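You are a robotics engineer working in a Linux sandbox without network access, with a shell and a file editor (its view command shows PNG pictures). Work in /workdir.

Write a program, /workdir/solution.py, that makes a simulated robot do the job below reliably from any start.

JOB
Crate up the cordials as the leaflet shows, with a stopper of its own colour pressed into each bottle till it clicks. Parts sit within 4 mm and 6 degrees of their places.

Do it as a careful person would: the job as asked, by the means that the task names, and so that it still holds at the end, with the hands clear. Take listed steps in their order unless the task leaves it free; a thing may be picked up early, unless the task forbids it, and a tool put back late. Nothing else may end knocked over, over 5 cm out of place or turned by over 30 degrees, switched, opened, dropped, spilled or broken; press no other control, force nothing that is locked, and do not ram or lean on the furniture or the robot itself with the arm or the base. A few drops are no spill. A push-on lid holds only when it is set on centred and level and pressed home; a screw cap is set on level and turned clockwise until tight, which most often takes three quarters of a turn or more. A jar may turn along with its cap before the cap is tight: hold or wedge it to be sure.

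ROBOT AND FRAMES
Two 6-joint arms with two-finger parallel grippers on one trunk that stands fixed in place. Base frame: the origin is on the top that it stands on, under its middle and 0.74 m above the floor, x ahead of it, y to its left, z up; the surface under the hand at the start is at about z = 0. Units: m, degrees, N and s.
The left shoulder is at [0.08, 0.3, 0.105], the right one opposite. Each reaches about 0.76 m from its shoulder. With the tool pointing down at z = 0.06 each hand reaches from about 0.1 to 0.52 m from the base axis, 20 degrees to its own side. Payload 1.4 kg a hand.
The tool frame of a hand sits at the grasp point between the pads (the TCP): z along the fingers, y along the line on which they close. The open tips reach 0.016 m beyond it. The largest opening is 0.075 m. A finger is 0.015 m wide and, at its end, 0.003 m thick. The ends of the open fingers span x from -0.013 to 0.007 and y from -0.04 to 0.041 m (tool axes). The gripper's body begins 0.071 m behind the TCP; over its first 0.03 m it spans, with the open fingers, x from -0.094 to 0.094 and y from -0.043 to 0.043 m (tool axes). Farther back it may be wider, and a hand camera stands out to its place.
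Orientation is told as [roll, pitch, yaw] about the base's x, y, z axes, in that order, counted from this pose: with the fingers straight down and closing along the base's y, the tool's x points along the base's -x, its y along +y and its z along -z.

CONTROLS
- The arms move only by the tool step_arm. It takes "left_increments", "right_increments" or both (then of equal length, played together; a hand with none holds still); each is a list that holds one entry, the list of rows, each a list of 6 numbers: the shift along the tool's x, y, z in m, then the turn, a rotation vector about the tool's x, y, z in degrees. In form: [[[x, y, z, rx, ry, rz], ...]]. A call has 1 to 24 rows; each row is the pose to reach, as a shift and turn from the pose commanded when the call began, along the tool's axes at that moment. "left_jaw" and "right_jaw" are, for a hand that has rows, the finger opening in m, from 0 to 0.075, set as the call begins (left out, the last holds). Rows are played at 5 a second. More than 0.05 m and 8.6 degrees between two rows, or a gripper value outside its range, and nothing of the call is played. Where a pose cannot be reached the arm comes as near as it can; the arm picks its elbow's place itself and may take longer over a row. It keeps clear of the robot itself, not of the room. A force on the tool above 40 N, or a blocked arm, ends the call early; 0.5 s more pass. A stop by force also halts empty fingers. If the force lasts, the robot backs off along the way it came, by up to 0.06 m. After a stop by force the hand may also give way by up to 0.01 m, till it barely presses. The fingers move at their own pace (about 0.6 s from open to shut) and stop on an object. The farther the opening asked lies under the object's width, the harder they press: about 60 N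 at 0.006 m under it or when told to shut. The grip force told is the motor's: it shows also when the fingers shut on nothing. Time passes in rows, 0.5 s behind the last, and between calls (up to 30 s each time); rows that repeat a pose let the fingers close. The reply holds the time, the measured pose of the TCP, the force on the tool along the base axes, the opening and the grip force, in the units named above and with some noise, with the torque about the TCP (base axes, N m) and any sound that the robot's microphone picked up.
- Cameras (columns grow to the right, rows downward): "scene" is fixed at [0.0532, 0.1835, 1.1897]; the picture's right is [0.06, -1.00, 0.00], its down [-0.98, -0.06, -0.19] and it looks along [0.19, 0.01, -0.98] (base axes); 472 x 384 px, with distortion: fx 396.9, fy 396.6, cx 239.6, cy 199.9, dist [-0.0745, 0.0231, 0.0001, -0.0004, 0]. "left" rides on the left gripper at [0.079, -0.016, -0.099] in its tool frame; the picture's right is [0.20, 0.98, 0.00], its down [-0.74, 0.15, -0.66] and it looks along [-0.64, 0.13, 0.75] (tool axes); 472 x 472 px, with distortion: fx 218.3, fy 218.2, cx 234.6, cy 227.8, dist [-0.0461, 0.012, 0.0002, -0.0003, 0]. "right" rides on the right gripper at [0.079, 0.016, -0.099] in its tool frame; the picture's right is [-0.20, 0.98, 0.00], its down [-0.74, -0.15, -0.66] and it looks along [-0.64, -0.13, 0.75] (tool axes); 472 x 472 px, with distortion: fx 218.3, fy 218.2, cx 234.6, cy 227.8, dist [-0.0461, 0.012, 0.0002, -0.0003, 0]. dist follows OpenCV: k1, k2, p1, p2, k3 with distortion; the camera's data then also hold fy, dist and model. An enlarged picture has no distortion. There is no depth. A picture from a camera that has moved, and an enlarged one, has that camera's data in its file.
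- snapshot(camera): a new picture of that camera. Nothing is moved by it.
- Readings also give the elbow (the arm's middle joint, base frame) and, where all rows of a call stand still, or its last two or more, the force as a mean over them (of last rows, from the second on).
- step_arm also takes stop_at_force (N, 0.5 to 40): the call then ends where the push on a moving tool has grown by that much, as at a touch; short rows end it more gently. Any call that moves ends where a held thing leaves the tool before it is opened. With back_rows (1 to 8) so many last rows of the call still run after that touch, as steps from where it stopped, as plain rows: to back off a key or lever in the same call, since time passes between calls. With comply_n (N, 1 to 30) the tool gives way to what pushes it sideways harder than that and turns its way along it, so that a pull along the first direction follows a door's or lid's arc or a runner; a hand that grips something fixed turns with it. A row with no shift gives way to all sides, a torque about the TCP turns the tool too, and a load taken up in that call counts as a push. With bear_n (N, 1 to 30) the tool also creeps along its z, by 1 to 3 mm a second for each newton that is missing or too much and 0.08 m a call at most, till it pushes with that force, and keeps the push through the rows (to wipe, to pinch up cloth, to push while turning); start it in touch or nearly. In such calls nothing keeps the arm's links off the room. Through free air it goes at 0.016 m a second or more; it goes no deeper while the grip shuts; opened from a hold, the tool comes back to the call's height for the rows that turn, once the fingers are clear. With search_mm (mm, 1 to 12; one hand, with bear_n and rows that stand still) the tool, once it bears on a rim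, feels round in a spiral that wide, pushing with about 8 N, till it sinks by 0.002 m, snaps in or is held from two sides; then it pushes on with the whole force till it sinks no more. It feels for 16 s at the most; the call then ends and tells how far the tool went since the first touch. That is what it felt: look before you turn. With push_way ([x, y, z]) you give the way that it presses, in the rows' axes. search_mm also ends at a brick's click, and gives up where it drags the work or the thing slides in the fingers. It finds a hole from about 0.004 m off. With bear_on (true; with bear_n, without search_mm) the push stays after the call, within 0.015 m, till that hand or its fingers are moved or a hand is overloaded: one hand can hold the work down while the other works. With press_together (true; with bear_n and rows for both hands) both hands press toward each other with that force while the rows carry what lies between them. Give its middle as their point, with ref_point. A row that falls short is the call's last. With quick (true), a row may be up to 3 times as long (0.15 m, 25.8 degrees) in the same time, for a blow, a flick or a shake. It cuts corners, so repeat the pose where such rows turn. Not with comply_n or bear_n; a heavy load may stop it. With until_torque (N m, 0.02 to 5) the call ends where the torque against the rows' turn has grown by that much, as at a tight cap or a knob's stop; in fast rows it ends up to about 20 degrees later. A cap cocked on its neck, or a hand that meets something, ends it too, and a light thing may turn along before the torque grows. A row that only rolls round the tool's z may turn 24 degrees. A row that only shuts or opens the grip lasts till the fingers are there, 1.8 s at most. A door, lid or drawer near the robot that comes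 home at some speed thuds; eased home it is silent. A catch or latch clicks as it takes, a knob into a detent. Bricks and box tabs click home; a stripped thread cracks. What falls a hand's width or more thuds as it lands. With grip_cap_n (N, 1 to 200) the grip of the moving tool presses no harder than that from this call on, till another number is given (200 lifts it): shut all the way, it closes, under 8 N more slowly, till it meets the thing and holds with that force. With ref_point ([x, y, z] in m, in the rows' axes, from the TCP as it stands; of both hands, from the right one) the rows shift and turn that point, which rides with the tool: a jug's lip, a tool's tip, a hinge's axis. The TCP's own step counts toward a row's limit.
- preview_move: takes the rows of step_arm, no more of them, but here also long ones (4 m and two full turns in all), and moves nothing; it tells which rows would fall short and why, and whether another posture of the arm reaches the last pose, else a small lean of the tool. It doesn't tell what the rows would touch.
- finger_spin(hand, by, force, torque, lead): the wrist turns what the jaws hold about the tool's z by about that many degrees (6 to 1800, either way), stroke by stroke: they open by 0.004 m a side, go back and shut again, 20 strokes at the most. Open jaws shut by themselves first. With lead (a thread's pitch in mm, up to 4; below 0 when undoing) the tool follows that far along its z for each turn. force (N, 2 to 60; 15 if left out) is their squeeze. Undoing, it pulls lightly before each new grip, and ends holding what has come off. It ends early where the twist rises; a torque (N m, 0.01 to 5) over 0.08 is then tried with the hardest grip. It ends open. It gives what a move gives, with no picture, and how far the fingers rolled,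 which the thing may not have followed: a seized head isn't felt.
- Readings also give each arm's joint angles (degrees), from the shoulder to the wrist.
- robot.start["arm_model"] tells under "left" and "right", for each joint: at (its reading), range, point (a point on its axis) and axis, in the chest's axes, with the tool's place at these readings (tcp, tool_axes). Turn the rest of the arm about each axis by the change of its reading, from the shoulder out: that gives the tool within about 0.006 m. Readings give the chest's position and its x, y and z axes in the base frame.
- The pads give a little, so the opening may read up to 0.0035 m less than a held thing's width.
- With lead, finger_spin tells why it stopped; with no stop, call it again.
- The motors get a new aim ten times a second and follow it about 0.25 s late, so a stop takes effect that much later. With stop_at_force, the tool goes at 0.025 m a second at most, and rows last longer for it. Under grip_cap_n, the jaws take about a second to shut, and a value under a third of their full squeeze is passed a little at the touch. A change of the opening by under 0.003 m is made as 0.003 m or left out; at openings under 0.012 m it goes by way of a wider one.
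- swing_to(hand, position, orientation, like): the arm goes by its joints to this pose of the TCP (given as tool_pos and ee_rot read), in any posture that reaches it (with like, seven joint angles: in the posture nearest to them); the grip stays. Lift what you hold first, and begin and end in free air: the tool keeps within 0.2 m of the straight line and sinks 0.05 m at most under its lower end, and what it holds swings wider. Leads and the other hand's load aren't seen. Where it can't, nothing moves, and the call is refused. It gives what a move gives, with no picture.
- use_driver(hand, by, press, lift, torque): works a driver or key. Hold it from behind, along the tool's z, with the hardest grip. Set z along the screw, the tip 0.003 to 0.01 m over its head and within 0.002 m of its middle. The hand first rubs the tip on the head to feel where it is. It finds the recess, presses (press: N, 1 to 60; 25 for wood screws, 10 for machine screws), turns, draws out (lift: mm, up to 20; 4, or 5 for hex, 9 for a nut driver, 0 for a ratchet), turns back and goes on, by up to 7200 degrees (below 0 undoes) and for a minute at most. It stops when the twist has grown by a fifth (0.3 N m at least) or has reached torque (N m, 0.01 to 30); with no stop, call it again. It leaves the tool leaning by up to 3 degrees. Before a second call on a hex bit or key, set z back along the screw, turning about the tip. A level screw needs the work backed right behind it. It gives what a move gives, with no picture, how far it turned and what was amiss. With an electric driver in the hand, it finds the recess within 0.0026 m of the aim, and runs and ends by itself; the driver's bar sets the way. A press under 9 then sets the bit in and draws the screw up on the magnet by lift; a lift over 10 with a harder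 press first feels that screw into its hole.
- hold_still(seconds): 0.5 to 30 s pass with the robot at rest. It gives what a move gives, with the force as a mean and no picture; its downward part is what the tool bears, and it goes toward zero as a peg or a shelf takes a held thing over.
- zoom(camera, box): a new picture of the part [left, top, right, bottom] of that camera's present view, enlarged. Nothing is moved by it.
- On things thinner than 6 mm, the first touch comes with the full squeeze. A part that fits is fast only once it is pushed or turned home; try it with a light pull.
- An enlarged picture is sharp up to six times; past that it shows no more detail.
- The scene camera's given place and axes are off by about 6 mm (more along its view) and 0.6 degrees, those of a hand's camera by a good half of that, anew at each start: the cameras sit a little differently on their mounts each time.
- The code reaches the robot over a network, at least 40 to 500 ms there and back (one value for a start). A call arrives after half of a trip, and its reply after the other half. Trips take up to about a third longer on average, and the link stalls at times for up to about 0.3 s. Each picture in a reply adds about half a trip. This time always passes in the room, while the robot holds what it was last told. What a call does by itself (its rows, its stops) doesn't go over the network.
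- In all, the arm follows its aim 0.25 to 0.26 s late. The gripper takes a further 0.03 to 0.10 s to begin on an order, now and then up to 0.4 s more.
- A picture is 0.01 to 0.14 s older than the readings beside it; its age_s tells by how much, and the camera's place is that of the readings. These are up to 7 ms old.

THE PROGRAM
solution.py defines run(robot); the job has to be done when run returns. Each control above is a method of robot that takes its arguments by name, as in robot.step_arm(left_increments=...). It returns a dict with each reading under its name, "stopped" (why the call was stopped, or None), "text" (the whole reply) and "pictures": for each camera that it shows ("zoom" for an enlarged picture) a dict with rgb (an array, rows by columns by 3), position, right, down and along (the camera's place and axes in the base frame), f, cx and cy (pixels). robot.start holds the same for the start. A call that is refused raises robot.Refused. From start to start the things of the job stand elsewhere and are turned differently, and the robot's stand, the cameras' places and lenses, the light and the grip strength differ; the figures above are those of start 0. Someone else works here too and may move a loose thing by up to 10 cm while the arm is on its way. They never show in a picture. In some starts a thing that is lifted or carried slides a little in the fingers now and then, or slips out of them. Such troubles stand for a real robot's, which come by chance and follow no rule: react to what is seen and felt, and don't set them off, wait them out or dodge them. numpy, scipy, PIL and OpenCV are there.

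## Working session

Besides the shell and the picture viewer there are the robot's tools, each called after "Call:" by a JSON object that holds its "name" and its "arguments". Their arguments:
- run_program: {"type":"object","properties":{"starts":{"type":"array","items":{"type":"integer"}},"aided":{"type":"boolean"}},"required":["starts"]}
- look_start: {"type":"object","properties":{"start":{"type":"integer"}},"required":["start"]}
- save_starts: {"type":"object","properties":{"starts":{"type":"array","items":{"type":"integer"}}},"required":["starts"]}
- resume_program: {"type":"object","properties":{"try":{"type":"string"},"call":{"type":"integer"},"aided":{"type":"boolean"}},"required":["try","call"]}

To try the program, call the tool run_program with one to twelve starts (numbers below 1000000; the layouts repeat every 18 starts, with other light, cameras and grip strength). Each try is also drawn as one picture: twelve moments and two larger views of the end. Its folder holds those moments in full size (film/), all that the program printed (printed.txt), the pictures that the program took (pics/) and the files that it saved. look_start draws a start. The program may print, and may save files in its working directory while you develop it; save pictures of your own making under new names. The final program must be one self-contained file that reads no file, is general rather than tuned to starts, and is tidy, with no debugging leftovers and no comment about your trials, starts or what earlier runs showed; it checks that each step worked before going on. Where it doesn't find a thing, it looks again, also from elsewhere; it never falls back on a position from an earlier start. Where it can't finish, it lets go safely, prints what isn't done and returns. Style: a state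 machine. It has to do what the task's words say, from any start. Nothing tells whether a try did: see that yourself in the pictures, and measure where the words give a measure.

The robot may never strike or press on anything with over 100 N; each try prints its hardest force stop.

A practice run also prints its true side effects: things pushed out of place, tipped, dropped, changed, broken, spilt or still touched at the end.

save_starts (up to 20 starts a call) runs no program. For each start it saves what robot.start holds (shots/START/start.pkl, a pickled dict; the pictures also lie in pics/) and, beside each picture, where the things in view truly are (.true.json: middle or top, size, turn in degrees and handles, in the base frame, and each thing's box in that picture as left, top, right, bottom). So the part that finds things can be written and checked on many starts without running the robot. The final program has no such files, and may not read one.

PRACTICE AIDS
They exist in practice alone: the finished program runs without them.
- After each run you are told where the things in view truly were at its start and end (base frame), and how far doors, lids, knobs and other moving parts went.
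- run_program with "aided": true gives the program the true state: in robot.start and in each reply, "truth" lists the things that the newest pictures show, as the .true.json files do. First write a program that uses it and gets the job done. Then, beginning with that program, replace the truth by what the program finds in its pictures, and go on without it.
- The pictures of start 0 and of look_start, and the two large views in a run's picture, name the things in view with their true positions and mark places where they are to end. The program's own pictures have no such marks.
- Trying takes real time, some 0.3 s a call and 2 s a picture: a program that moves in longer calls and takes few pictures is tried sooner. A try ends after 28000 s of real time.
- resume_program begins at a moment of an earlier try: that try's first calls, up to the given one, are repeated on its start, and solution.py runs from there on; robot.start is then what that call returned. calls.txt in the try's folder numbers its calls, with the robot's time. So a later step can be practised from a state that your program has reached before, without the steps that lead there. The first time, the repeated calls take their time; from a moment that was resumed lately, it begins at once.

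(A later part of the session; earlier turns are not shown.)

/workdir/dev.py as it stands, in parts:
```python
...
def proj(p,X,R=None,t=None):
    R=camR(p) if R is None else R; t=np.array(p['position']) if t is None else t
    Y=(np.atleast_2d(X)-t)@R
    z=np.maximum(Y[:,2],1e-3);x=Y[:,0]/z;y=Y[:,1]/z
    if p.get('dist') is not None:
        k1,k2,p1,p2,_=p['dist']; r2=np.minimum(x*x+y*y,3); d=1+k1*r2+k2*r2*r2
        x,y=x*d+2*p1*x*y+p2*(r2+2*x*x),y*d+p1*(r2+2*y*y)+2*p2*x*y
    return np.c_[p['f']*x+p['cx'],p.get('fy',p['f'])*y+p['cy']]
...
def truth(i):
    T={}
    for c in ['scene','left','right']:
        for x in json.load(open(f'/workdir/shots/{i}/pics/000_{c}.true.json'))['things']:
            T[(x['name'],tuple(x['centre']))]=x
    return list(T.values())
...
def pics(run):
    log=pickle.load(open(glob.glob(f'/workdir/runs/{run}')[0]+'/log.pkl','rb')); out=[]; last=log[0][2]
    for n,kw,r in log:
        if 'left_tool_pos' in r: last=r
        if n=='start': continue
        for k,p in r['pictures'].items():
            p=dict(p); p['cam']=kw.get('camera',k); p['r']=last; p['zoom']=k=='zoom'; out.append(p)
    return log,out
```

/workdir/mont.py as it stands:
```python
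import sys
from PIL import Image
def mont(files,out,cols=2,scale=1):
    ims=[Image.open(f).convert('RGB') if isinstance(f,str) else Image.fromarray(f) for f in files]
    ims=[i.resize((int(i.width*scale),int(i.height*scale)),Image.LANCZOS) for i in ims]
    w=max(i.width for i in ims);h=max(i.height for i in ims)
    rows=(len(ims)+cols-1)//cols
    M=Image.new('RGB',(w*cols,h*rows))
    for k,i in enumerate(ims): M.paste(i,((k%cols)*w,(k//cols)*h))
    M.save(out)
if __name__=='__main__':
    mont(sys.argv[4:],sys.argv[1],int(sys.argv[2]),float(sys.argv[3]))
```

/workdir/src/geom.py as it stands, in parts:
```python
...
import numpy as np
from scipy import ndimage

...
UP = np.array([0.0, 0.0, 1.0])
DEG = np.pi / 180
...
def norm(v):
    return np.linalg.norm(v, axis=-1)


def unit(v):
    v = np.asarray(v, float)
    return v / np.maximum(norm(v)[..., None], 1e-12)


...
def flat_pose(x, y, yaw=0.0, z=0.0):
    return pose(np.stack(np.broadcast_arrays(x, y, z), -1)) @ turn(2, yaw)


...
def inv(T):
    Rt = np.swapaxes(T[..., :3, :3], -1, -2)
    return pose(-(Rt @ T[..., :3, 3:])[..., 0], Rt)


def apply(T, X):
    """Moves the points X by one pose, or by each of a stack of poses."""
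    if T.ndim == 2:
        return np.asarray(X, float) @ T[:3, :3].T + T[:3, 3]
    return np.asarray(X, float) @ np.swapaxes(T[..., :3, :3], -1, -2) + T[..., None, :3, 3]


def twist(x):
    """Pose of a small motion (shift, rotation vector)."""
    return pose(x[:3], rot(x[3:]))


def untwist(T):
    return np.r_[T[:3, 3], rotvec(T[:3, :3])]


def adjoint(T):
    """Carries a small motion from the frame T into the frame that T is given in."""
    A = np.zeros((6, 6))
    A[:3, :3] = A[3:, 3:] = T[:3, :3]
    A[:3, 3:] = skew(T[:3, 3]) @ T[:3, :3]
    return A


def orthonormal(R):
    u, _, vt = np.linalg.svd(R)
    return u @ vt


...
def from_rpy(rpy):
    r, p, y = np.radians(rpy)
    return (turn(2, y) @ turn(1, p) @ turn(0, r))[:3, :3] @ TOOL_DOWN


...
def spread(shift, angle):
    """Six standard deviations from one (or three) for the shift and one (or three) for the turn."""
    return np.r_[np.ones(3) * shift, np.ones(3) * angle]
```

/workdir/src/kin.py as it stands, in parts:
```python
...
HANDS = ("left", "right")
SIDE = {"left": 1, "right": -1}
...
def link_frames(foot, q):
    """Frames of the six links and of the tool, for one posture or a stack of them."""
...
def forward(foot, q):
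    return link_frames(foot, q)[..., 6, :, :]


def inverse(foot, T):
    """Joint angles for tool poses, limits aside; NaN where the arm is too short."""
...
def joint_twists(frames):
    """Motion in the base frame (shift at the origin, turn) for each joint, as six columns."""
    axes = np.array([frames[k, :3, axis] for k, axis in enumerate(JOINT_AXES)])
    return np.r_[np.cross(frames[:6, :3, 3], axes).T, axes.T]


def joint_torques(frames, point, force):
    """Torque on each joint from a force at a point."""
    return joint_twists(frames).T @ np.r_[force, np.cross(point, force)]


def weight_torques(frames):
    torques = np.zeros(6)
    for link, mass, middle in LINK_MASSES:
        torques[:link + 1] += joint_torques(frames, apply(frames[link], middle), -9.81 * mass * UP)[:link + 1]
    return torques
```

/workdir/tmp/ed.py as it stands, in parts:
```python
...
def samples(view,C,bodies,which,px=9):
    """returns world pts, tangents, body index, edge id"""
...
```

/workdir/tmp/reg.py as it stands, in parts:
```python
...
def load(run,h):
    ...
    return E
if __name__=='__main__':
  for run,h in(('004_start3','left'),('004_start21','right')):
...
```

View /workdir/tmp/a.png

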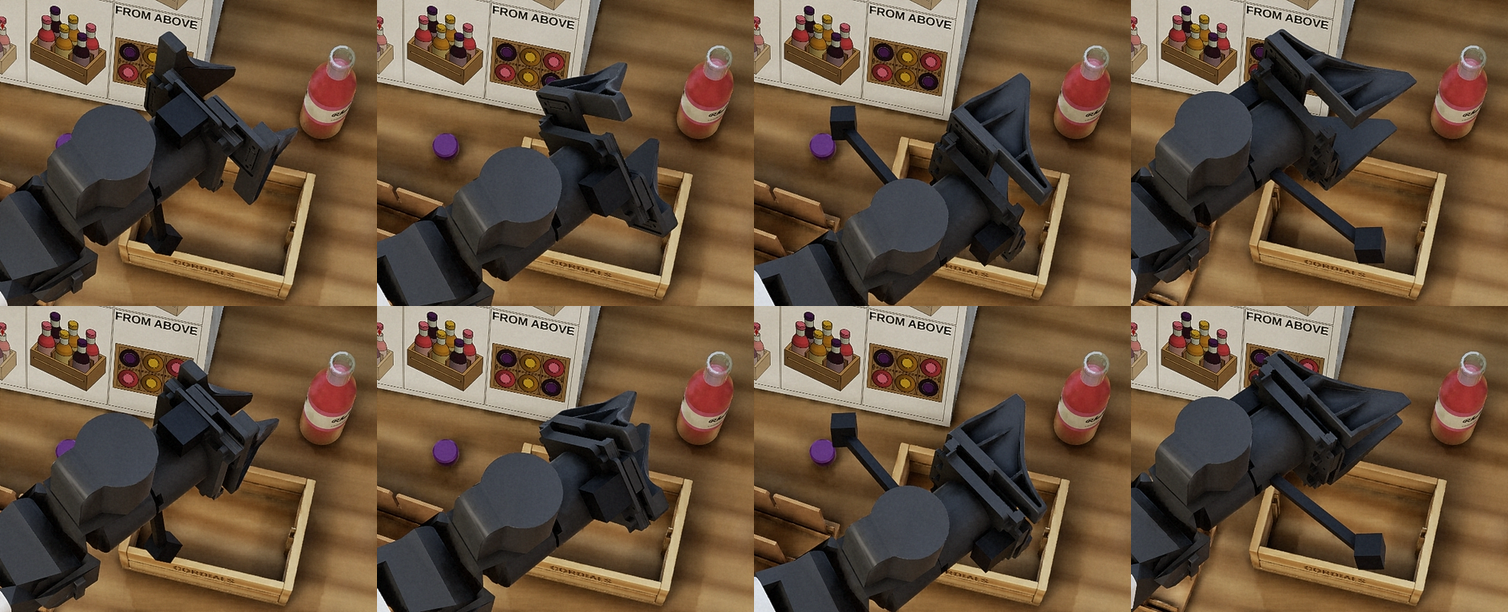

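```bash
cd /workdir && sed -i 's/^from scipy import ndimage/from scipy import ndimage\nfrom scipy.spatial import ConvexHull/' src/geom.py && cat > src/shapes.py <<'EOF'
from kin import *

# ---------------------------------------------------------------- shapes
# An edge is an array of samples. Each holds a point, the tangent, a direction across the edge, and the way
# that the colour (log RGB) changes in that direction; a change of zero stands for any.

ANY = np.zeros(3)
LIGHTER = unit([1, 1, 1.2])
HUES = {"plum": unit([0.1, -1, 0.6]), "apple": unit([0.2, 0.55, -1]), "rhubarb": unit([0.7, -1, 0.3])}


class Solid:
    """The convex hull of some corners."""

    def __init__(self, corners):
        planes = np.unique(ConvexHull(corners).equations.round(6), axis=0)
        self.normals, self.offsets = planes[:, :3], planes[:, 3]

    def distance(self, X):
        return (self.normals @ X.T + self.offsets[:, None]).max(0)

    def hides(self, eye, X, margin):
        a = (self.normals @ eye + self.offsets - margin)[:, None]
        b = self.normals @ X.T + (self.offsets - margin)[:, None]
        t = a / np.where(np.abs(a - b) < 1e-12, 1e-12, a - b)
        return np.where(a > 0, np.where(b > 0, 2, t), 0).max(0) < np.where((a <= 0) & (b > 0), t, 1).min(0)


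def corners(xs, ys, zs):
    return np.array([(x, y, z) for x in xs for y in ys for z in zs], float)


def box(xs, ys, zs):
    return Solid(corners(xs, ys, zs))


def circle(radius, z, angles):
    return np.c_[radius * np.cos(angles), radius * np.sin(angles), np.full(len(angles), z)]


def steps(a, b, step):
    """Points from a to b, both included, no farther apart than the step."""
    a, b = np.asarray(a, float), np.asarray(b, float)
    return np.linspace(a, b, int(np.ceil(np.linalg.norm(b - a) / step - 1e-9)) + 1)


def line_edge(a, b, step, across=ANY, change=ANY):
    a, b = np.asarray(a, float), np.asarray(b, float)
    n = int(np.clip(round(norm(b - a) / step), 1, 60))
    edge = np.empty((n, 12))
    edge[:, :3] = a + ((np.arange(n) + 0.5) / n)[:, None] * (b - a)
    edge[:, 3:] = np.concatenate([unit(b - a), across, change])
    return edge


def ring_edge(radius, z, angles, across, change):
    out = circle(1, 0, angles)
    return np.c_[circle(radius, z, angles), circle(1, 0, angles + np.pi / 2),
                 out * across[0] + UP * across[1], np.tile(change, (len(angles), 1))]


def frame_edges(x, y, z, step, inward):
    """A level rectangle that is lighter on its inner (1) or outer (-1) side."""
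    P = np.array([(-x, -y, z), (x, -y, z), (x, y, z), (-x, y, z)])
    return [line_edge(a, b, step, inward * np.cross(UP, unit(b - a)), LIGHTER) for a, b in zip(P, np.roll(P, -1, 0))]


def upright_edges(x, y, bottom, top, eye, step):
    """Those upright corners of a box that are on its outline."""
    return [line_edge((i * x, j * y, bottom), (i * x, j * y, top), step)
            for i in (-1, 1) for j in (-1, 1) if (eye[0] * i > x) != (eye[1] * j > y)]


class Shape:
    """Solids for occlusion and collision, and the edges seen from an eye. The origin is under the middle."""
    solids, height, radius = (), 0.0, 0.0

    def edges(self, eye, step):
        return []

    def distance(self, X):
        return np.min([solid.distance(X) for solid in self.solids], 0)

    def hides(self, eye, X, margin):
        return np.any([solid.hides(eye, X, margin) for solid in self.solids], 0)


class Crate(Shape):
    outer, inner, height, floor, radius = (0.0965, 0.065), (0.0865, 0.057), 0.074, 0.006, 0.123

    def __init__(self):
        (L, W), (l, w), top = self.outer, self.inner, (0, self.height)
        self.solids = [box((-L, L), (s * w, s * W), top) for s in (-1, 1)]
        self.solids += [box((s * l, s * L), (-W, W), top) for s in (-1, 1)]

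    def edges(self, eye, step):
        return (frame_edges(*self.outer, self.height, step, 1) + frame_edges(*self.inner, self.height, step, -1)
                + upright_edges(*self.outer, 0.005, self.height, eye, step))


class Divider(Shape):
    height, half_thickness, half_slot, chamfer = 0.086, 0.002, 0.0025, 0.003

    def __init__(self, length, slots, slots_up):
        self.half, self.radius = length / 2, np.hypot(length, self.height) / 2
        h, H, s, c = self.half, self.height, self.half_slot, self.chamfer
        self.solids = [box((-h, h), (-self.half_thickness, self.half_thickness), (0, H))]
        slotted = [(h, H)]
        for x in sorted(slots, reverse=True):
            slotted += [(x + s + c, H), (x + s, H - c), (x + s, H / 2), (x - s, H / 2), (x - s, H - c), (x - s - c, H)]
        outline = np.array(slotted + [(-h, H), (-h, 0), (h, 0)])
        self.outline = outline if slots_up else (outline * [1, -1] + [0, H])[::-1]
        self.balls = np.array([(x, 0, z, 0.002) for x in steps(0.002 - h, h - 0.002, 0.012)
                               for z in steps(0.002, H - 0.002, 0.014)])

    def edges(self, eye, step):
        t, found = self.half_thickness, []
        for a, b in zip(self.outline, np.roll(self.outline, -1, 0)):
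            if norm(b - a) < 0.01:
                continue
            out = unit([b[1] - a[1], 0, a[0] - b[0]])
            rim_seen = out @ (eye - [a[0], 0, a[1]]) > 0
            for side in (-1, 1):
                face_seen = eye[1] * side > t
                if rim_seen or face_seen:
                    change = LIGHTER if face_seen and rim_seen and out[2] > 0.9 else ANY
                    across = out - [0, side, 0] if change is LIGHTER else ANY
                    found.append(line_edge((a[0], side * t, a[1]), (b[0], side * t, b[1]), step, across, change))
        return found


class Block(Shape):
    half, height, radius, pitch, hole = (0.15, 0.021), 0.014, 0.152, 0.05, 0.0102

    def __init__(self):
        L, W = self.half
        self.solids = [box((-L, L), (-W, W), (0, self.height))]

    def edges(self, eye, step):
        hole = ring_edge(self.hole, self.height, np.arange(8) * np.pi / 4, (1, 0), LIGHTER)
        holes = [hole + np.eye(12)[0] * self.pitch * k for k in np.arange(6) - 2.5]
        return frame_edges(*self.half, self.height, step, 1) + holes


class Turned(Shape):
    """A body of revolution. The profile runs from the bottom up: radius, height, and the paint of the face above."""

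    def __init__(self, profile, hulls, hue):
        self.profile, self.paints = np.array([p[:2] for p in profile]), [p[2] for p in profile]
        self.hue, self.height = hue, self.profile[-1, 1]
        self.radius = np.hypot(self.height / 2, self.profile[:, 0].max())
        around = np.arange(14) * np.pi / 7
        self.solids = [Solid(np.concatenate([circle(r, z, around) for r, z in hull])) for hull in hulls]
        rise = np.diff(self.profile, axis=0)
        self.normals = unit(np.c_[rise[:, 1], -rise[:, 0]])
        self.balls = np.array([(0, 0, (a + b)[1] / 2, 0)
                               for a, b in zip(self.profile, self.profile[1:])][:0]).reshape(0, 4)

    def contrast(self, paint, beside=None):
        """How the colour changes on to a paint from the one beside it, or from the background."""
        if paint == "white":
            return unit(LIGHTER * 0.3 - self.hue) if beside == "colour" else unit([0.3, 0.5, 1])
        if paint == "colour":
            return -self.contrast(beside, paint) if beside == "white" else self.hue
        return None

    def edges(self, eye, step):
        bearing, away, found = np.arctan2(eye[1], eye[0]), max(np.hypot(eye[0], eye[1]), 1e-6), []
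        for k, (nr, nz) in enumerate(self.normals):
            (r0, z0), (r1, z1) = self.profile[k:k + 2]
            change = self.contrast(self.paints[k])
            cosine = (nr * r0 - nz * (eye[2] - z0)) / (nr * away + 1e-12)
            if change is not None and abs(cosine) < 0.97 and z1 - z0 > 0.004:
                for a in bearing + np.arccos(cosine) * np.array([-1, 1]):
                    c, s = np.cos(a), np.sin(a)
                    found.append(line_edge((r0 * c, r0 * s, z0), (r1 * c, r1 * s, z1), step,
                                           (-nr * c, -nr * s, -nz), change))
            if k:
                found += self.ring_edges(k, bearing, away, eye[2], step)
        return found

    def ring_edges(self, k, bearing, away, level, step):
        r, z = self.profile[k]
        n = int(np.clip(2 * np.pi * r / step, 10, 48))
        angles = (np.arange(n) + 0.5) * 2 * np.pi / n
        facing = self.normals[k - 1:k + 1] @ np.array([away * np.cos(angles) - r, np.full(n, level - z)])
        below, above = facing / np.hypot(away, level - z)
        lower, upper = self.paints[k - 1:k + 1]
        inward = -self.normals[k - 1:k + 1].sum(0)
        cases = [((below > 0.03) & (above < 0), inward, self.contrast(lower)),
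                 ((above > 0.03) & (below < 0), inward, self.contrast(upper))]
        if lower != upper:
            both, rise = (below > 0.25) & (above > 0.25), (inward[1], -inward[0])
            if self.contrast(upper) is None:
                cases.append((both, np.negative(rise), self.contrast(lower)))
            else:
                cases.append((both, rise, self.contrast(upper, lower)))
        return [ring_edge(r, z, bearing + angles[seen], across, change)
                for seen, across, change in cases if change is not None and seen.any()]


class Bottle(Turned):
    def __init__(self, flavour):
        profile = [(0, 0, None), (0.026, 0, None), (0.026, 0.01, "colour"), (0.026, 0.052, "white"),
                   (0.026, 0.09, "colour"), (0.026, 0.1, "colour"), (0.013, 0.138, None), (0.013, 0.165, None),
                   (0, 0.165, None)]
        hulls = [[(0.026, 0), (0.026, 0.1), (0.013, 0.138)], [(0.0135, 0.138), (0.0135, 0.165)]]
        super().__init__(profile, hulls, HUES[flavour])


class Stopper(Turned):
    def __init__(self, flavour):
        profile = [(0, 0, None), (0.0095, 0, None), (0.0095, 0.014, None), (0.015, 0.014, "colour"),
                   (0.015, 0.0275, "colour"), (0.0135, 0.029, "colour"), (0, 0.029, None)]
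        hulls = [[(0.0095, 0), (0.0095, 0.014)], [(0.015, 0.014), (0.015, 0.0275), (0.0135, 0.029)]]
        super().__init__(profile, hulls, HUES[flavour])
EOF
cat > src/belief.py <<'EOF'
from shapes import *

# ---------------------------------------------------------------- what is believed
# One Kalman filter holds the errors of the arms and cameras and the poses of all things.


class Belief:
    SIZE = 210

    def __init__(self):
        self.covariance, self.estimates = np.zeros((self.SIZE, self.SIZE)), []

    def values(self):
        return [e.value for e in self.estimates]

    def shift(self, values, change):
        """Sets every estimate to its entry in values plus its part of the change."""
        for e, value in zip(self.estimates, values):
            e.value = value + change[e.rows] if value.ndim == 1 else value @ twist(change[e.rows])


class Estimate:
    """Six numbers of the filter: a vector, or a pose whose error is counted in its own frame."""

    def __init__(self, belief, value, sigmas):
        self.belief, self.rows = belief, slice(6 * len(belief.estimates), 6 * len(belief.estimates) + 6)
        belief.estimates.append(self)
        self.reset(value, sigmas)

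    def fade(self, kept):
        self.belief.covariance[self.rows] *= kept
        self.belief.covariance[:, self.rows] *= kept

    def loosen(self, sigmas, frame=np.eye(4)):
        A = adjoint(frame) * sigmas
        self.belief.covariance[self.rows, self.rows] += A @ A.T

    def reset(self, value, sigmas, frame=np.eye(4)):
        self.value = np.array(value, float)
        self.fade(0)
        self.loosen(sigmas, frame)

    def mounted(self, T=np.eye(4), jacobian=None):
        """This pose on top of another, and how it moves (in the base frame) with the filter's errors."""
        T = T @ self.value
        jacobian = np.zeros((6, Belief.SIZE)) if jacobian is None else jacobian.copy()
        jacobian[:, self.rows] += adjoint(T)
        return T, jacobian


class Thing:
    """A thing of the job. Its pose is counted from what bears it: the table (None), another thing or an arm."""

    def __init__(self, belief, kind, shape, flavour=None):
        self.kind, self.shape, self.flavour = kind, shape, flavour
        self.name = f"{flavour} {kind}" if flavour else kind
        self.place, self.bearer, self.known = Estimate(belief, np.eye(4), 0), None, False

    def frame(self):
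        return self.place.mounted(*self.bearer.frame()) if self.bearer else self.place.mounted()

    @property
    def pose(self):
        return self.bearer.pose @ self.place.value if self.bearer else self.place.value

    @property
    def middle(self):
        return apply(self.pose, UP * self.shape.height / 2)

    def put(self, T, sigmas, bearer=None, about=None):
        """Takes a new pose; the sigmas are counted in the frame `about`, else level at the thing's foot."""
        about = flat_pose(*T[:2, 3], z=T[2, 3]) if about is None else about
        self.place.reset(inv(bearer.pose) @ T if bearer else T, sigmas, inv(T) @ about)
        self.bearer, self.known = bearer, True


class Arm:
    """Where an arm truly is, given what its motors read."""
    FLEX = np.radians([0, 0.03, 0.19, 0.25, 0.9, 0])
    PLAY = np.radians([0.13, 0.02, 0.01, 0.02, 0.05, 0.08])
    WOBBLE = spread(0.0004, 0.08 * DEG)

    def __init__(self, belief, hand, start):
        self.hand, self.nominal_foot = hand, flat_pose(0.06, 0.3 * SIDE[hand])
        tool = pose(start[hand + "_tool_pos"], from_rpy(start[hand + "_ee_rot"]))
        self.nominal_mount = inv(tool) @ camera_pose(start["pictures"][hand])
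        self.foot = Estimate(belief, self.nominal_foot, np.array([0.006, 0.006, 0.003, 0.012, 0.012, 0.002]))
        self.zero = Estimate(belief, np.zeros(6), np.radians([1.5, 1.5, 2, 2.5, 3, 2.5]))
        self.flex = Estimate(belief, self.FLEX, self.FLEX * 0.5)
        self.play = Estimate(belief, self.PLAY, self.PLAY * 0.4)
        self.wobble = Estimate(belief, np.eye(4), self.WOBBLE)
        self.mount = Estimate(belief, self.nominal_mount, spread(0.0035, 0.35 * DEG))
        self.reading, self.trail = inverse(self.nominal_foot, tool), np.zeros(6)
        self.jaw, self.load, self.payload = start[hand + "_grip_width"], None, 0.0

    def take_reading(self, q):
        change = q - self.reading
        self.trail = np.clip(self.trail + change / self.PLAY, -1, 1)
        kept = np.exp(-np.abs(change).max() / 0.3)
        self.wobble.value = twist(untwist(self.wobble.value) * kept)
        self.wobble.fade(kept)
        self.wobble.loosen(self.WOBBLE * np.sqrt(1 - kept ** 2))
        self.reading = q

    def payload_torques(self, frames):
        if self.load is None:
            return np.zeros(6)
        middle = apply(frames[6] @ self.load.place.value, UP * self.load.shape.height * 0.4)
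        return joint_torques(frames, middle, -9.81 * self.load.shape.mass * UP)

    def torques(self, q):
        frames = link_frames(self.nominal_foot, q + self.zero.value)
        return weight_torques(frames) + self.payload_torques(frames)

    def bent(self, q):
        """The true joint angles at a reading."""
        return q + self.zero.value + self.flex.value * self.torques(q) - self.play.value * self.trail

    def unbent(self, joints):
        """The reading at which the true joint angles are these."""
        q = joints - self.zero.value
        return q + joints - self.bent(q)

    @property
    def joints(self):
        return self.bent(self.reading)

    @property
    def pose(self):
        return forward(self.foot.value, self.joints) @ self.wobble.value

    def frame(self):
        foot, jacobian = self.foot.mounted()
        frames = link_frames(foot, self.joints)
        twists = joint_twists(frames)
        jacobian[:, self.zero.rows] = twists
        jacobian[:, self.flex.rows] = twists * self.torques(self.reading)
        jacobian[:, self.play.rows] = -twists * self.trail
        return self.wobble.mounted(frames[6], jacobian)

    def camera(self):
        return self.mount.mounted(*self.frame())


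def camera_pose(picture):
    return pose(picture["position"], orthonormal(np.array([picture[k] for k in ("right", "down", "along")]).T))
EOF
cat > src/vision.py <<'EOF'
from belief import *

# ---------------------------------------------------------------- fitting the belief to a picture


class View:
    """A picture, with the function that gives its camera's pose."""

    def __init__(self, picture, camera):
        self.rgb, self.camera = picture["rgb"], camera
        self.focal = np.array([picture["f"], picture.get("fy", picture["f"])])
        self.centre = np.array([picture["cx"], picture["cy"]])
        self.bulge = picture["dist"][:2] if picture.get("dist") is not None else (0, 0)
        self.size = np.array(self.rgb.shape[1::-1])
        self.log = np.log(self.rgb.astype(np.float32) + 20)

    def project(self, Y):
        """Pixels of points in the camera's frame."""
        xy = Y[..., :2] / np.maximum(Y[..., 2:], 1e-3)
        r2 = np.minimum((xy ** 2).sum(-1, keepdims=True), 3)
        return xy * (1 + self.bulge[0] * r2 + self.bulge[1] * r2 * r2) * self.focal + self.centre

    def pixels(self, X):
        return self.project(apply(inv(self.camera()[0]), X))

    def shows(self, uv, border=0):
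        return ((uv >= border) & (uv <= self.size - 1 - border)).all(-1)


def behind_balls(eye, X, balls):
    """Which points are hidden from the eye by any of the balls (x, y, z, radius)."""
    centres, radii = balls[:, :3] - eye, balls[:, 3]
    apart = norm(centres) > radii + 0.005
    centres, radii = centres[apart], radii[apart]
    depth = norm(X - eye)
    along = np.clip(unit(X - eye) @ centres.T, 0, depth[:, None])
    gaps = (centres ** 2).sum(1) - 2 * along * (unit(X - eye) @ centres.T) + along ** 2
    return (gaps < radii ** 2).any(1)


def hidden(eye, X, things, balls, owner=None):
    covered = behind_balls(eye, X, balls)
    rays = unit(X - eye)
    for thing in things:
        to_middle = thing.middle - eye
        near = ~covered & (to_middle @ to_middle - (rays @ to_middle) ** 2 < (thing.shape.radius + 0.005) ** 2)
        if near.any():
            back = inv(thing.pose)
            margin = -0.0007 if thing is owner else 0.001
            covered[near] = thing.shape.hides(apply(back, eye), apply(back, X[near]), margin)
    return covered


class Outline:
    """The samples of one thing's edges that a view should show."""
    SPACING = 8

    def __init__(self, view, thing, things, balls):
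        self.view, self.thing = view, thing
        C, T = view.camera()[0], thing.pose
        self.scale = view.focal[0] / max(norm(thing.middle - C[:3, 3]), 0.05)
        edges = thing.shape.edges(apply(inv(T), C[:3, 3]), self.SPACING / self.scale)
        self.samples = np.concatenate(edges + [np.zeros((0, 12))])
        self.edge = np.repeat(np.arange(len(edges)), [len(e) for e in edges])
        X = apply(T, self.samples[:, :3])
        Y = apply(inv(C), X)
        seen = (Y[:, 2] > 0.02) & view.shows(view.project(Y), 5)
        if seen.any():
            seen[seen] = ~hidden(C[:3, 3], X[seen], things, balls, thing)
        self.samples, self.edge = self.samples[seen], self.edge[seen]

    def linearise(self, C, camera_jacobian):
        """Finds pixels and normals, and how they shift with the thing's own small motion against the camera."""
        T, jacobian = self.thing.frame()
        self.from_errors = adjoint(inv(T)) @ (jacobian - camera_jacobian)
        M, X = inv(C) @ T, self.samples[:, :3]
        Y = apply(M, X)
        self.uv = self.view.project(Y)
        G = (self.view.project(Y[:, None] + 1e-5 * M[:3, :3].T) - self.uv[:, None]) / 1e-5
        tangent = unit(np.einsum("nji,nj->ni", G, self.samples[:, 3:6]))
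        self.normal = np.c_[-tangent[:, 1], tangent[:, 0]]
        g = np.einsum("nji,ni->nj", G, self.normal)
        flip = np.where((g * self.samples[:, 6:9]).sum(1) < 0, -1, 1)[:, None]
        self.normal, g = self.normal * flip, g * flip
        self.slopes = np.c_[g, np.cross(X, g)]

    def strengths(self, reach):
        """How well the picture shows each sample's edge at every half pixel along its normal."""
        offsets, beside = np.arange(-reach - 5, reach + 5.1, 0.5), np.array([-2.5, -0.8, 0.8, 2.5])
        tangent = self.normal[:, ::-1] * [1, -1]
        uv = self.uv[:, None, None] + offsets[:, None, None] * self.normal[:, None, None]
        uv = (uv + beside[:, None] * tangent[:, None, None]).astype(np.float32).reshape(len(self.uv), -1, 2)
        colour = cv2.remap(self.view.log, uv, None, cv2.INTER_LINEAR, borderMode=cv2.BORDER_REPLICATE)
        colour = colour.reshape(len(uv), len(offsets), len(beside), 3).mean(2)
        fine = 2 * ndimage.gaussian_filter1d(colour, 1.6, axis=1, order=1)
        sharp = fine - 2 * ndimage.gaussian_filter1d(colour, 6, axis=1, order=1)
        change = self.samples[:, None, 9:]
        signed = np.minimum((fine * change).sum(-1), (sharp * change).sum(-1))
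        unsigned = 0.7 * norm(sharp) * ((fine * sharp).sum(-1) > 0)
        return np.where(change.any(-1), np.maximum(signed, 0), unsigned)[:, 10:-10]

    def match(self, window):
        """Finds the edge near each sample: its offset in pixels and how far it can be trusted."""
        strength = self.strengths(5)
        offsets = np.arange(-4.5, 4.6, 0.5)
        before, at, after = strength[:, :-2], strength[:, 1:-1], strength[:, 2:]
        merit = np.sqrt(at) * np.exp(-0.5 * (offsets / window) ** 2) * ((at > before) & (at >= after))
        pick = np.arange(len(at)), merit.argmax(1)
        a, b, c = before[pick], at[pick] * (merit[pick] > 0), after[pick]
        self.offset = offsets[pick[1]] + np.clip(0.25 * (a - c) / np.minimum(a - 2 * b + c, -1e-9), -0.25, 0.25)
        self.trust = b * b / (b * b + 0.02 ** 2) / (1 + (self.offset / window) ** 2) ** 2

    def information(self):
        """Normal equations of the matches. The samples of one edge share a bias, so they count for less."""
        shared = 0.25 ** 2 + (0.00012 * self.scale) ** 2
        weight = self.trust / (0.35 ** 2 + shared * np.bincount(self.edge, self.trust)[self.edge])
        return self.slopes.T @ (self.slopes * weight[:, None]), self.slopes.T @ (weight * self.offset)

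    @property
    def support(self):
        return self.trust.mean() if len(self.edge) else 0.0


def stacked(outlines, view):
    C, jacobian = view.camera()
    for outline in outlines:
        outline.linearise(C, jacobian)
    return np.concatenate([outline.from_errors for outline in outlines])


def coarse_change(belief, view, outlines, rng):
    """Searches the likely errors for those that bring the most samples on to edges."""
    A = stacked(outlines, view)
    variances, axes = np.linalg.eigh(A @ belief.covariance @ A.T)
    sigmas = np.sqrt(np.maximum(variances, 1e-14))
    shifts = np.concatenate([o.slopes @ (axes * sigmas)[6 * k:6 * k + 6] for k, o in enumerate(outlines)])
    effects, ways = np.linalg.eigh(shifts.T @ shifts / len(shifts))
    ways = ways[:, effects > 0.4 ** 2][:, -9:]
    if not ways.size:
        return np.zeros(Belief.SIZE)
    shifts = shifts @ ways
    extent, count = np.sqrt((shifts ** 2).sum(1).mean()), ways.shape[1]
    reach = int(np.clip(3.5 * extent, 6, 70))
    strength = np.concatenate([o.strengths(reach) for o in outlines])
    strength = strength / (strength + 0.05)
    rows = np.arange(len(shifts)) * strength.shape[1]
    tries = np.r_[np.zeros((1, count)), rng.normal(size=(min(2500, int(300 * extent) + 200), count)) * 1.2]
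    for blur in [b for b in (8, 5.6, 4, 2.8, 2, 1.4, 1, 0.7) if b < max(extent * 0.6, 1.1)]:
        soft = ndimage.gaussian_filter1d(strength, 2 * blur, axis=1, mode="constant").ravel()
        places = np.clip(((tries @ shifts.T + reach) * 2 + 0.5).astype(int), 0, strength.shape[1] - 1)
        best = tries[np.argsort(0.001 * (tries ** 2).sum(1) - soft[places + rows].mean(1))[:40]]
        scatter = np.linalg.cholesky(np.linalg.inv(2 * np.eye(count) + 4 * shifts.T @ shifts / len(rows) / blur ** 2))
        tries = np.r_[best, best[(40 * rng.random(500) ** 2).astype(int)] + rng.normal(size=(500, count)) @ scatter.T]
    return belief.covariance @ A.T @ (axes / sigmas) @ ways @ best[0]


def fit_view(belief, view, wanted, things, balls, rng, search=True):
    """Corrects the belief so that the wanted things match the view. Returns their outlines, with their support."""
    def outlines_now():
        covering = balls()
        return [o for o in (Outline(view, t, things, covering) for t in wanted) if len(o.edge) >= 6]

    before, change = belief.values(), np.zeros(Belief.SIZE)
    outlines = outlines_now()
    if outlines and search:
        change = coarse_change(belief, view, outlines, rng)
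        belief.shift(before, change)
        outlines = outlines_now()
    used, gain = outlines, None
    for window in (2, 1.5, 1.2, 1) if outlines else ():
        stacked(outlines, view)
        for outline in outlines:
            outline.match(window)
        used = [o for o in outlines if o.support > (0.25 if window < 1.3 else 0.1)]
        if not used:
            break
        A = np.concatenate([o.from_errors for o in used])
        H, g = np.zeros((len(A), len(A))), np.zeros(len(A))
        for k, outline in enumerate(used):
            H[6 * k:6 * k + 6, 6 * k:6 * k + 6], g[6 * k:6 * k + 6] = outline.information()
        PA = belief.covariance @ A.T
        gain = np.linalg.solve((np.eye(len(A)) + H @ A @ PA).T, PA.T).T
        change = gain @ (g + H @ A @ change)
        belief.shift(before, change)
    if used:
        covariance = belief.covariance - gain @ H @ PA.T
        belief.covariance = (covariance + covariance.T) / 2
    else:
        belief.shift(before, np.zeros(Belief.SIZE))
    return outlines
EOF
cat >> dev.py <<'EOF'
def overlay(view,outlines,sc=2,r=1.0):
    from geom import inv
    im=cv2.resize(view.rgb,None,fx=sc,fy=sc,interpolation=cv2.INTER_CUBIC)
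    C,J=view.camera()
    for o in outlines:
        o.linearise(C,J); o.match(1)
        for u,t in zip((o.uv+.5)*sc-.5,o.trust):
            cv2.circle(im,tuple(np.round(u*16).astype(int)),int(16*r),(0,255,0) if t>.4 else (0,80,255),-1,cv2.LINE_AA,4)
    return im
FLAV=dict(purple='plum',yellow='apple',pink='rhubarb',plum='plum',apple='apple',rhubarb='rhubarb')
EOF
cat > tmp/replay.py <<'EOF'
from dev import *
from vision import *
import time
def setup(start,layout,extra=True):
    B=Belief(); arms={h:Arm(B,h,start) for h in HANDS}
    scene=Estimate(B,camera_pose(start['pictures']['scene']),np.array([.006,.006,.01,.01,.01,.01]))
    things=[]
    for x in truth(layout):
        n=x['name'];c=x['centre'];T=flat_pose(c[0],c[1],x['yaw']*DEG,x['foot_top_z'][0]);sg=spread([.001,.001,.0001],[.001,.001,.01])
        if x['tilt']>10 and 'divider' not in n: continue
        if 'crate' in n: t=Thing(B,'crate',Crate())
        elif 'long' in n: t=Thing(B,'long divider',Divider(.171,(-.0295,.0295),True));sg[3:5]=.03
        elif 'short' in n: t=Thing(B,'short divider',Divider(.112,(0,),False));sg[3:5]=.03
        elif 'bottle' in n: t=Thing(B,'bottle',Bottle(FLAV[n.split()[0]]),FLAV[n.split()[0]])
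        elif 'stopper' in n and 'block' not in n: t=Thing(B,'stopper',Stopper(FLAV[n.split()[0]]),FLAV[n.split()[0]])
        else: continue
        t.put(T,sg); things.append(t)
    return B,arms,scene,things
def view_of(p,arms,scene):
    if p['cam']=='scene': return View(p,scene.mounted)
    a=arms[p['cam']]; a.take_reading(inverse(a.nominal_foot,camera_pose(p)@inv(a.nominal_mount))); return View(p,a.camera)
nob=lambda: np.array([[0,0,-5,.01]])
if __name__=='__main__':
  for run in sys.argv[1:]:
    log,P=pics(run);B,arms,scene,things=setup(log[0][2],3);rng=np.random.default_rng(0);ims=[];t0=time.time()
    for i,p in enumerate(P):
        v=view_of(p,arms,scene);C0=v.camera()[0]
        o=fit_view(B,v,things,things,nob,rng);d=untwist(inv(C0)@v.camera()[0])
        if i%3==0: print(i,p['cam'],'%.1fmm %.2f'%(norm(d[:3])*1e3,norm(d[3:])/DEG),' '.join('%s%d:%.2f'%(x.thing.name[0]+x.thing.kind[0],len(x.edge),x.support) for x in o))
        ims.append(overlay(v,o,1,.8))
    print(time.time()-t0)
    for a in arms.values(): print(a.zero.value/DEG,a.flex.value/DEG,a.play.value/DEG,untwist(inv(a.nominal_mount)@a.mount.value))
    mont(ims[::6][:12],'tmp/a.png',4,.9)
EOF
./py tmp/replay.py 004_start3
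```

```text
0 left 9.8mm 4.03 cc106:0.80 ll39:0.74 ss15:0.34 ab34:0.44 rb9:0.37 rb33:0.45 pb34:0.32 rs12:0.47 rs12:0.40 ps10:0.69
3 left 0.6mm 0.17 cc98:0.81 ll34:0.84 ab34:0.47 rb31:0.47 pb34:0.56 rs10:0.49 ps9:0.65
6 left 0.8mm 0.07 cc116:0.79 ll53:0.70 ss20:0.60 ss41:0.61 ab34:0.47 rb29:0.21 pb34:0.18 rs12:0.42 ps8:0.67
9 left 0.5mm 0.10 cc98:0.81 ll7:0.72 pb31:0.46 ab34:0.29 rb34:0.50 rb32:0.49 pb34:0.55 rs12:0.46 rs12:0.53 ps10:0.59
12 left 0.4mm 0.08 cc84:0.90 ll13:0.71 pb32:0.54 ab30:0.54 rb34:0.49 rb32:0.49 ab34:0.19 pb30:0.59 rs12:0.45 rs12:0.43 as12:0.35
15 left 0.6mm 0.13 cc94:0.84 pb28:0.40 ab34:0.37 rb34:0.46 rb38:0.37 pb33:0.57 rs12:0.41 rs12:0.34
18 left 0.4mm 0.08 cc104:0.81 ll21:0.70 pb34:0.06 ab34:0.51 rb34:0.02 rb34:0.43 ab16:0.31 pb28:0.62 rs12:0.45 rs12:0.01 ps12:0.64
21 left 0.2mm 0.06 cc104:0.79 ll23:0.69 pb32:0.16 ab32:0.45 rb34:0.03 rb34:0.44 ab30:0.37 pb22:0.63 rs12:0.42 rs12:0.01 as12:0.37 ps12:0.60
24 left 0.3mm 0.07 cc94:0.88 ll34:0.78 pb34:0.39 ab32:0.49 rb34:0.09 rb34:0.44 ab11:0.32 pb29:0.60 rs12:0.30 rs12:0.38 as8:0.40 ps12:0.68
27 left 0.4mm 0.09 cc134:0.80 ll20:0.47 ab34:0.46 rb35:0.41 pb34:0.05 rs12:0.51 ps12:0.63
30 left 0.4mm 0.04 cc94:0.83 ll30:0.74 ss17:0.82 pb34:0.47 ab32:0.47 rb34:0.51 rb31:0.52 ab25:0.36 pb34:0.58 rs10:0.44 rs10:0.47 ps9:0.63
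33 left 0.2mm 0.05 cc105:0.84 ll29:0.84 ab34:0.49 rb30:0.47 pb34:0.48 rs10:0.48 ps10:0.72
36 right 6.9mm 2.47 cc107:0.76 ll41:0.68 ab34:0.43 rb36:0.40 pb34:0.44 rs12:0.30 ps12:0.53
39 right 1.5mm 0.30 cc94:0.61 ll41:0.06 ss34:0.68 ss34:0.22 ab31:0.37 rb38:0.27 pb34:0.45 rs12:0.25 ps9:0.01
42 right 0.8mm 0.19 cc84:0.70 ll38:0.42 ss32:0.78 ss30:0.52 ab38:0.34 rb34:0.41 pb34:0.47 rs12:0.36 ps7:0.28
45 right 0.8mm 0.12 cc83:0.77 ll41:0.55 ss22:0.83 ab34:0.41 rb32:0.39 pb34:0.46 rs12:0.31 ps12:0.48
48 right 0.8mm 0.16 cc82:0.70 ll38:0.47 ss30:0.52 ss30:0.63 ab34:0.45 rb29:0.13 rb34:0.48 pb34:0.48 rs12:0.37 rs10:0.34 ps6:0.74
51 right 1.5mm 0.25 cc72:0.67 ll35:0.32 ss30:0.51 ss30:0.41 rb34:0.37 ab10:0.13 pb16:0.48 ps12:0.42 rs12:0.29 as10:0.26
54 right 0.9mm 0.04 cc84:0.60 ll43:0.59 ss37:0.60 ss33:0.60 ab34:0.09 rb36:0.43 rb31:0.48 ab22:0.30 pb34:0.18 ps7:0.47 rs10:0.27 rs12:0.32 as6:0.38 ps12:0.44
57 right 0.3mm 0.07 cc90:0.62 ll37:0.24 ss30:0.16 ss30:0.11 rb38:0.31 pb36:0.43 ps10:0.45 rs12:0.27 as12:0.35 ps9:0.57
60 right 0.4mm 0.06 cc86:0.72 ll45:0.56 ss37:0.63 ss37:0.67 ab16:0.42 rb32:0.44 pb34:0.47 rs12:0.26 ps12:0.48
63 right 0.5mm 0.07 cc103:0.78 ll50:0.40 ss37:0.66 ss37:0.67 rb38:0.29 pb8:0.64 ps8:0.63
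66 right 0.4mm 0.18 cc104:0.79 ll29:0.59 ab34:0.02 rb34:0.44 rb35:0.47 pb34:0.50 rs12:0.43 rs12:0.31 ps12:0.54
69 right 0.2mm 0.13 cc104:0.74 ll49:0.51 ss41:0.57 ss39:0.55 rb34:0.34 pb29:0.47 ps12:0.40 rs12:0.27 ps12:0.47
72 scene 8.7mm 0.66 cc56:0.83 ll35:0.55 ss30:0.68 ss30:0.59 pb32:0.40 ab30:0.36 rb32:0.37 rb32:0.43 ab26:0.35 pb30:0.38 ps12:0.58 rs12:0.44 rs12:0.40 as12:0.33 ps12:0.66
75 scene 0.9mm 0.05 cc83:0.49
7.7256247997283936
[-1.0159  0.2548 -1.4623 -0.3315  4.0431  1.5529] [0.     0.0501 0.2096 0.1318 0.9377 0.    ] [0.1309 0.0199 0.0116 0.0159 0.0373 0.0637] [-0.0005  0.0038  0.0023  0.0012 -0.0011 -0.0022]
[ 0.3121  0.7156 -1.1266  2.0184 -1.7707 -1.1082] [0.     0.0278 0.2044 0.1588 0.8255 0.    ] [0.1431 0.0197 0.0082 0.0165 0.0574 0.0744] [ 0.0019  0.0022  0.     -0.0053  0.0038  0.0031]
```

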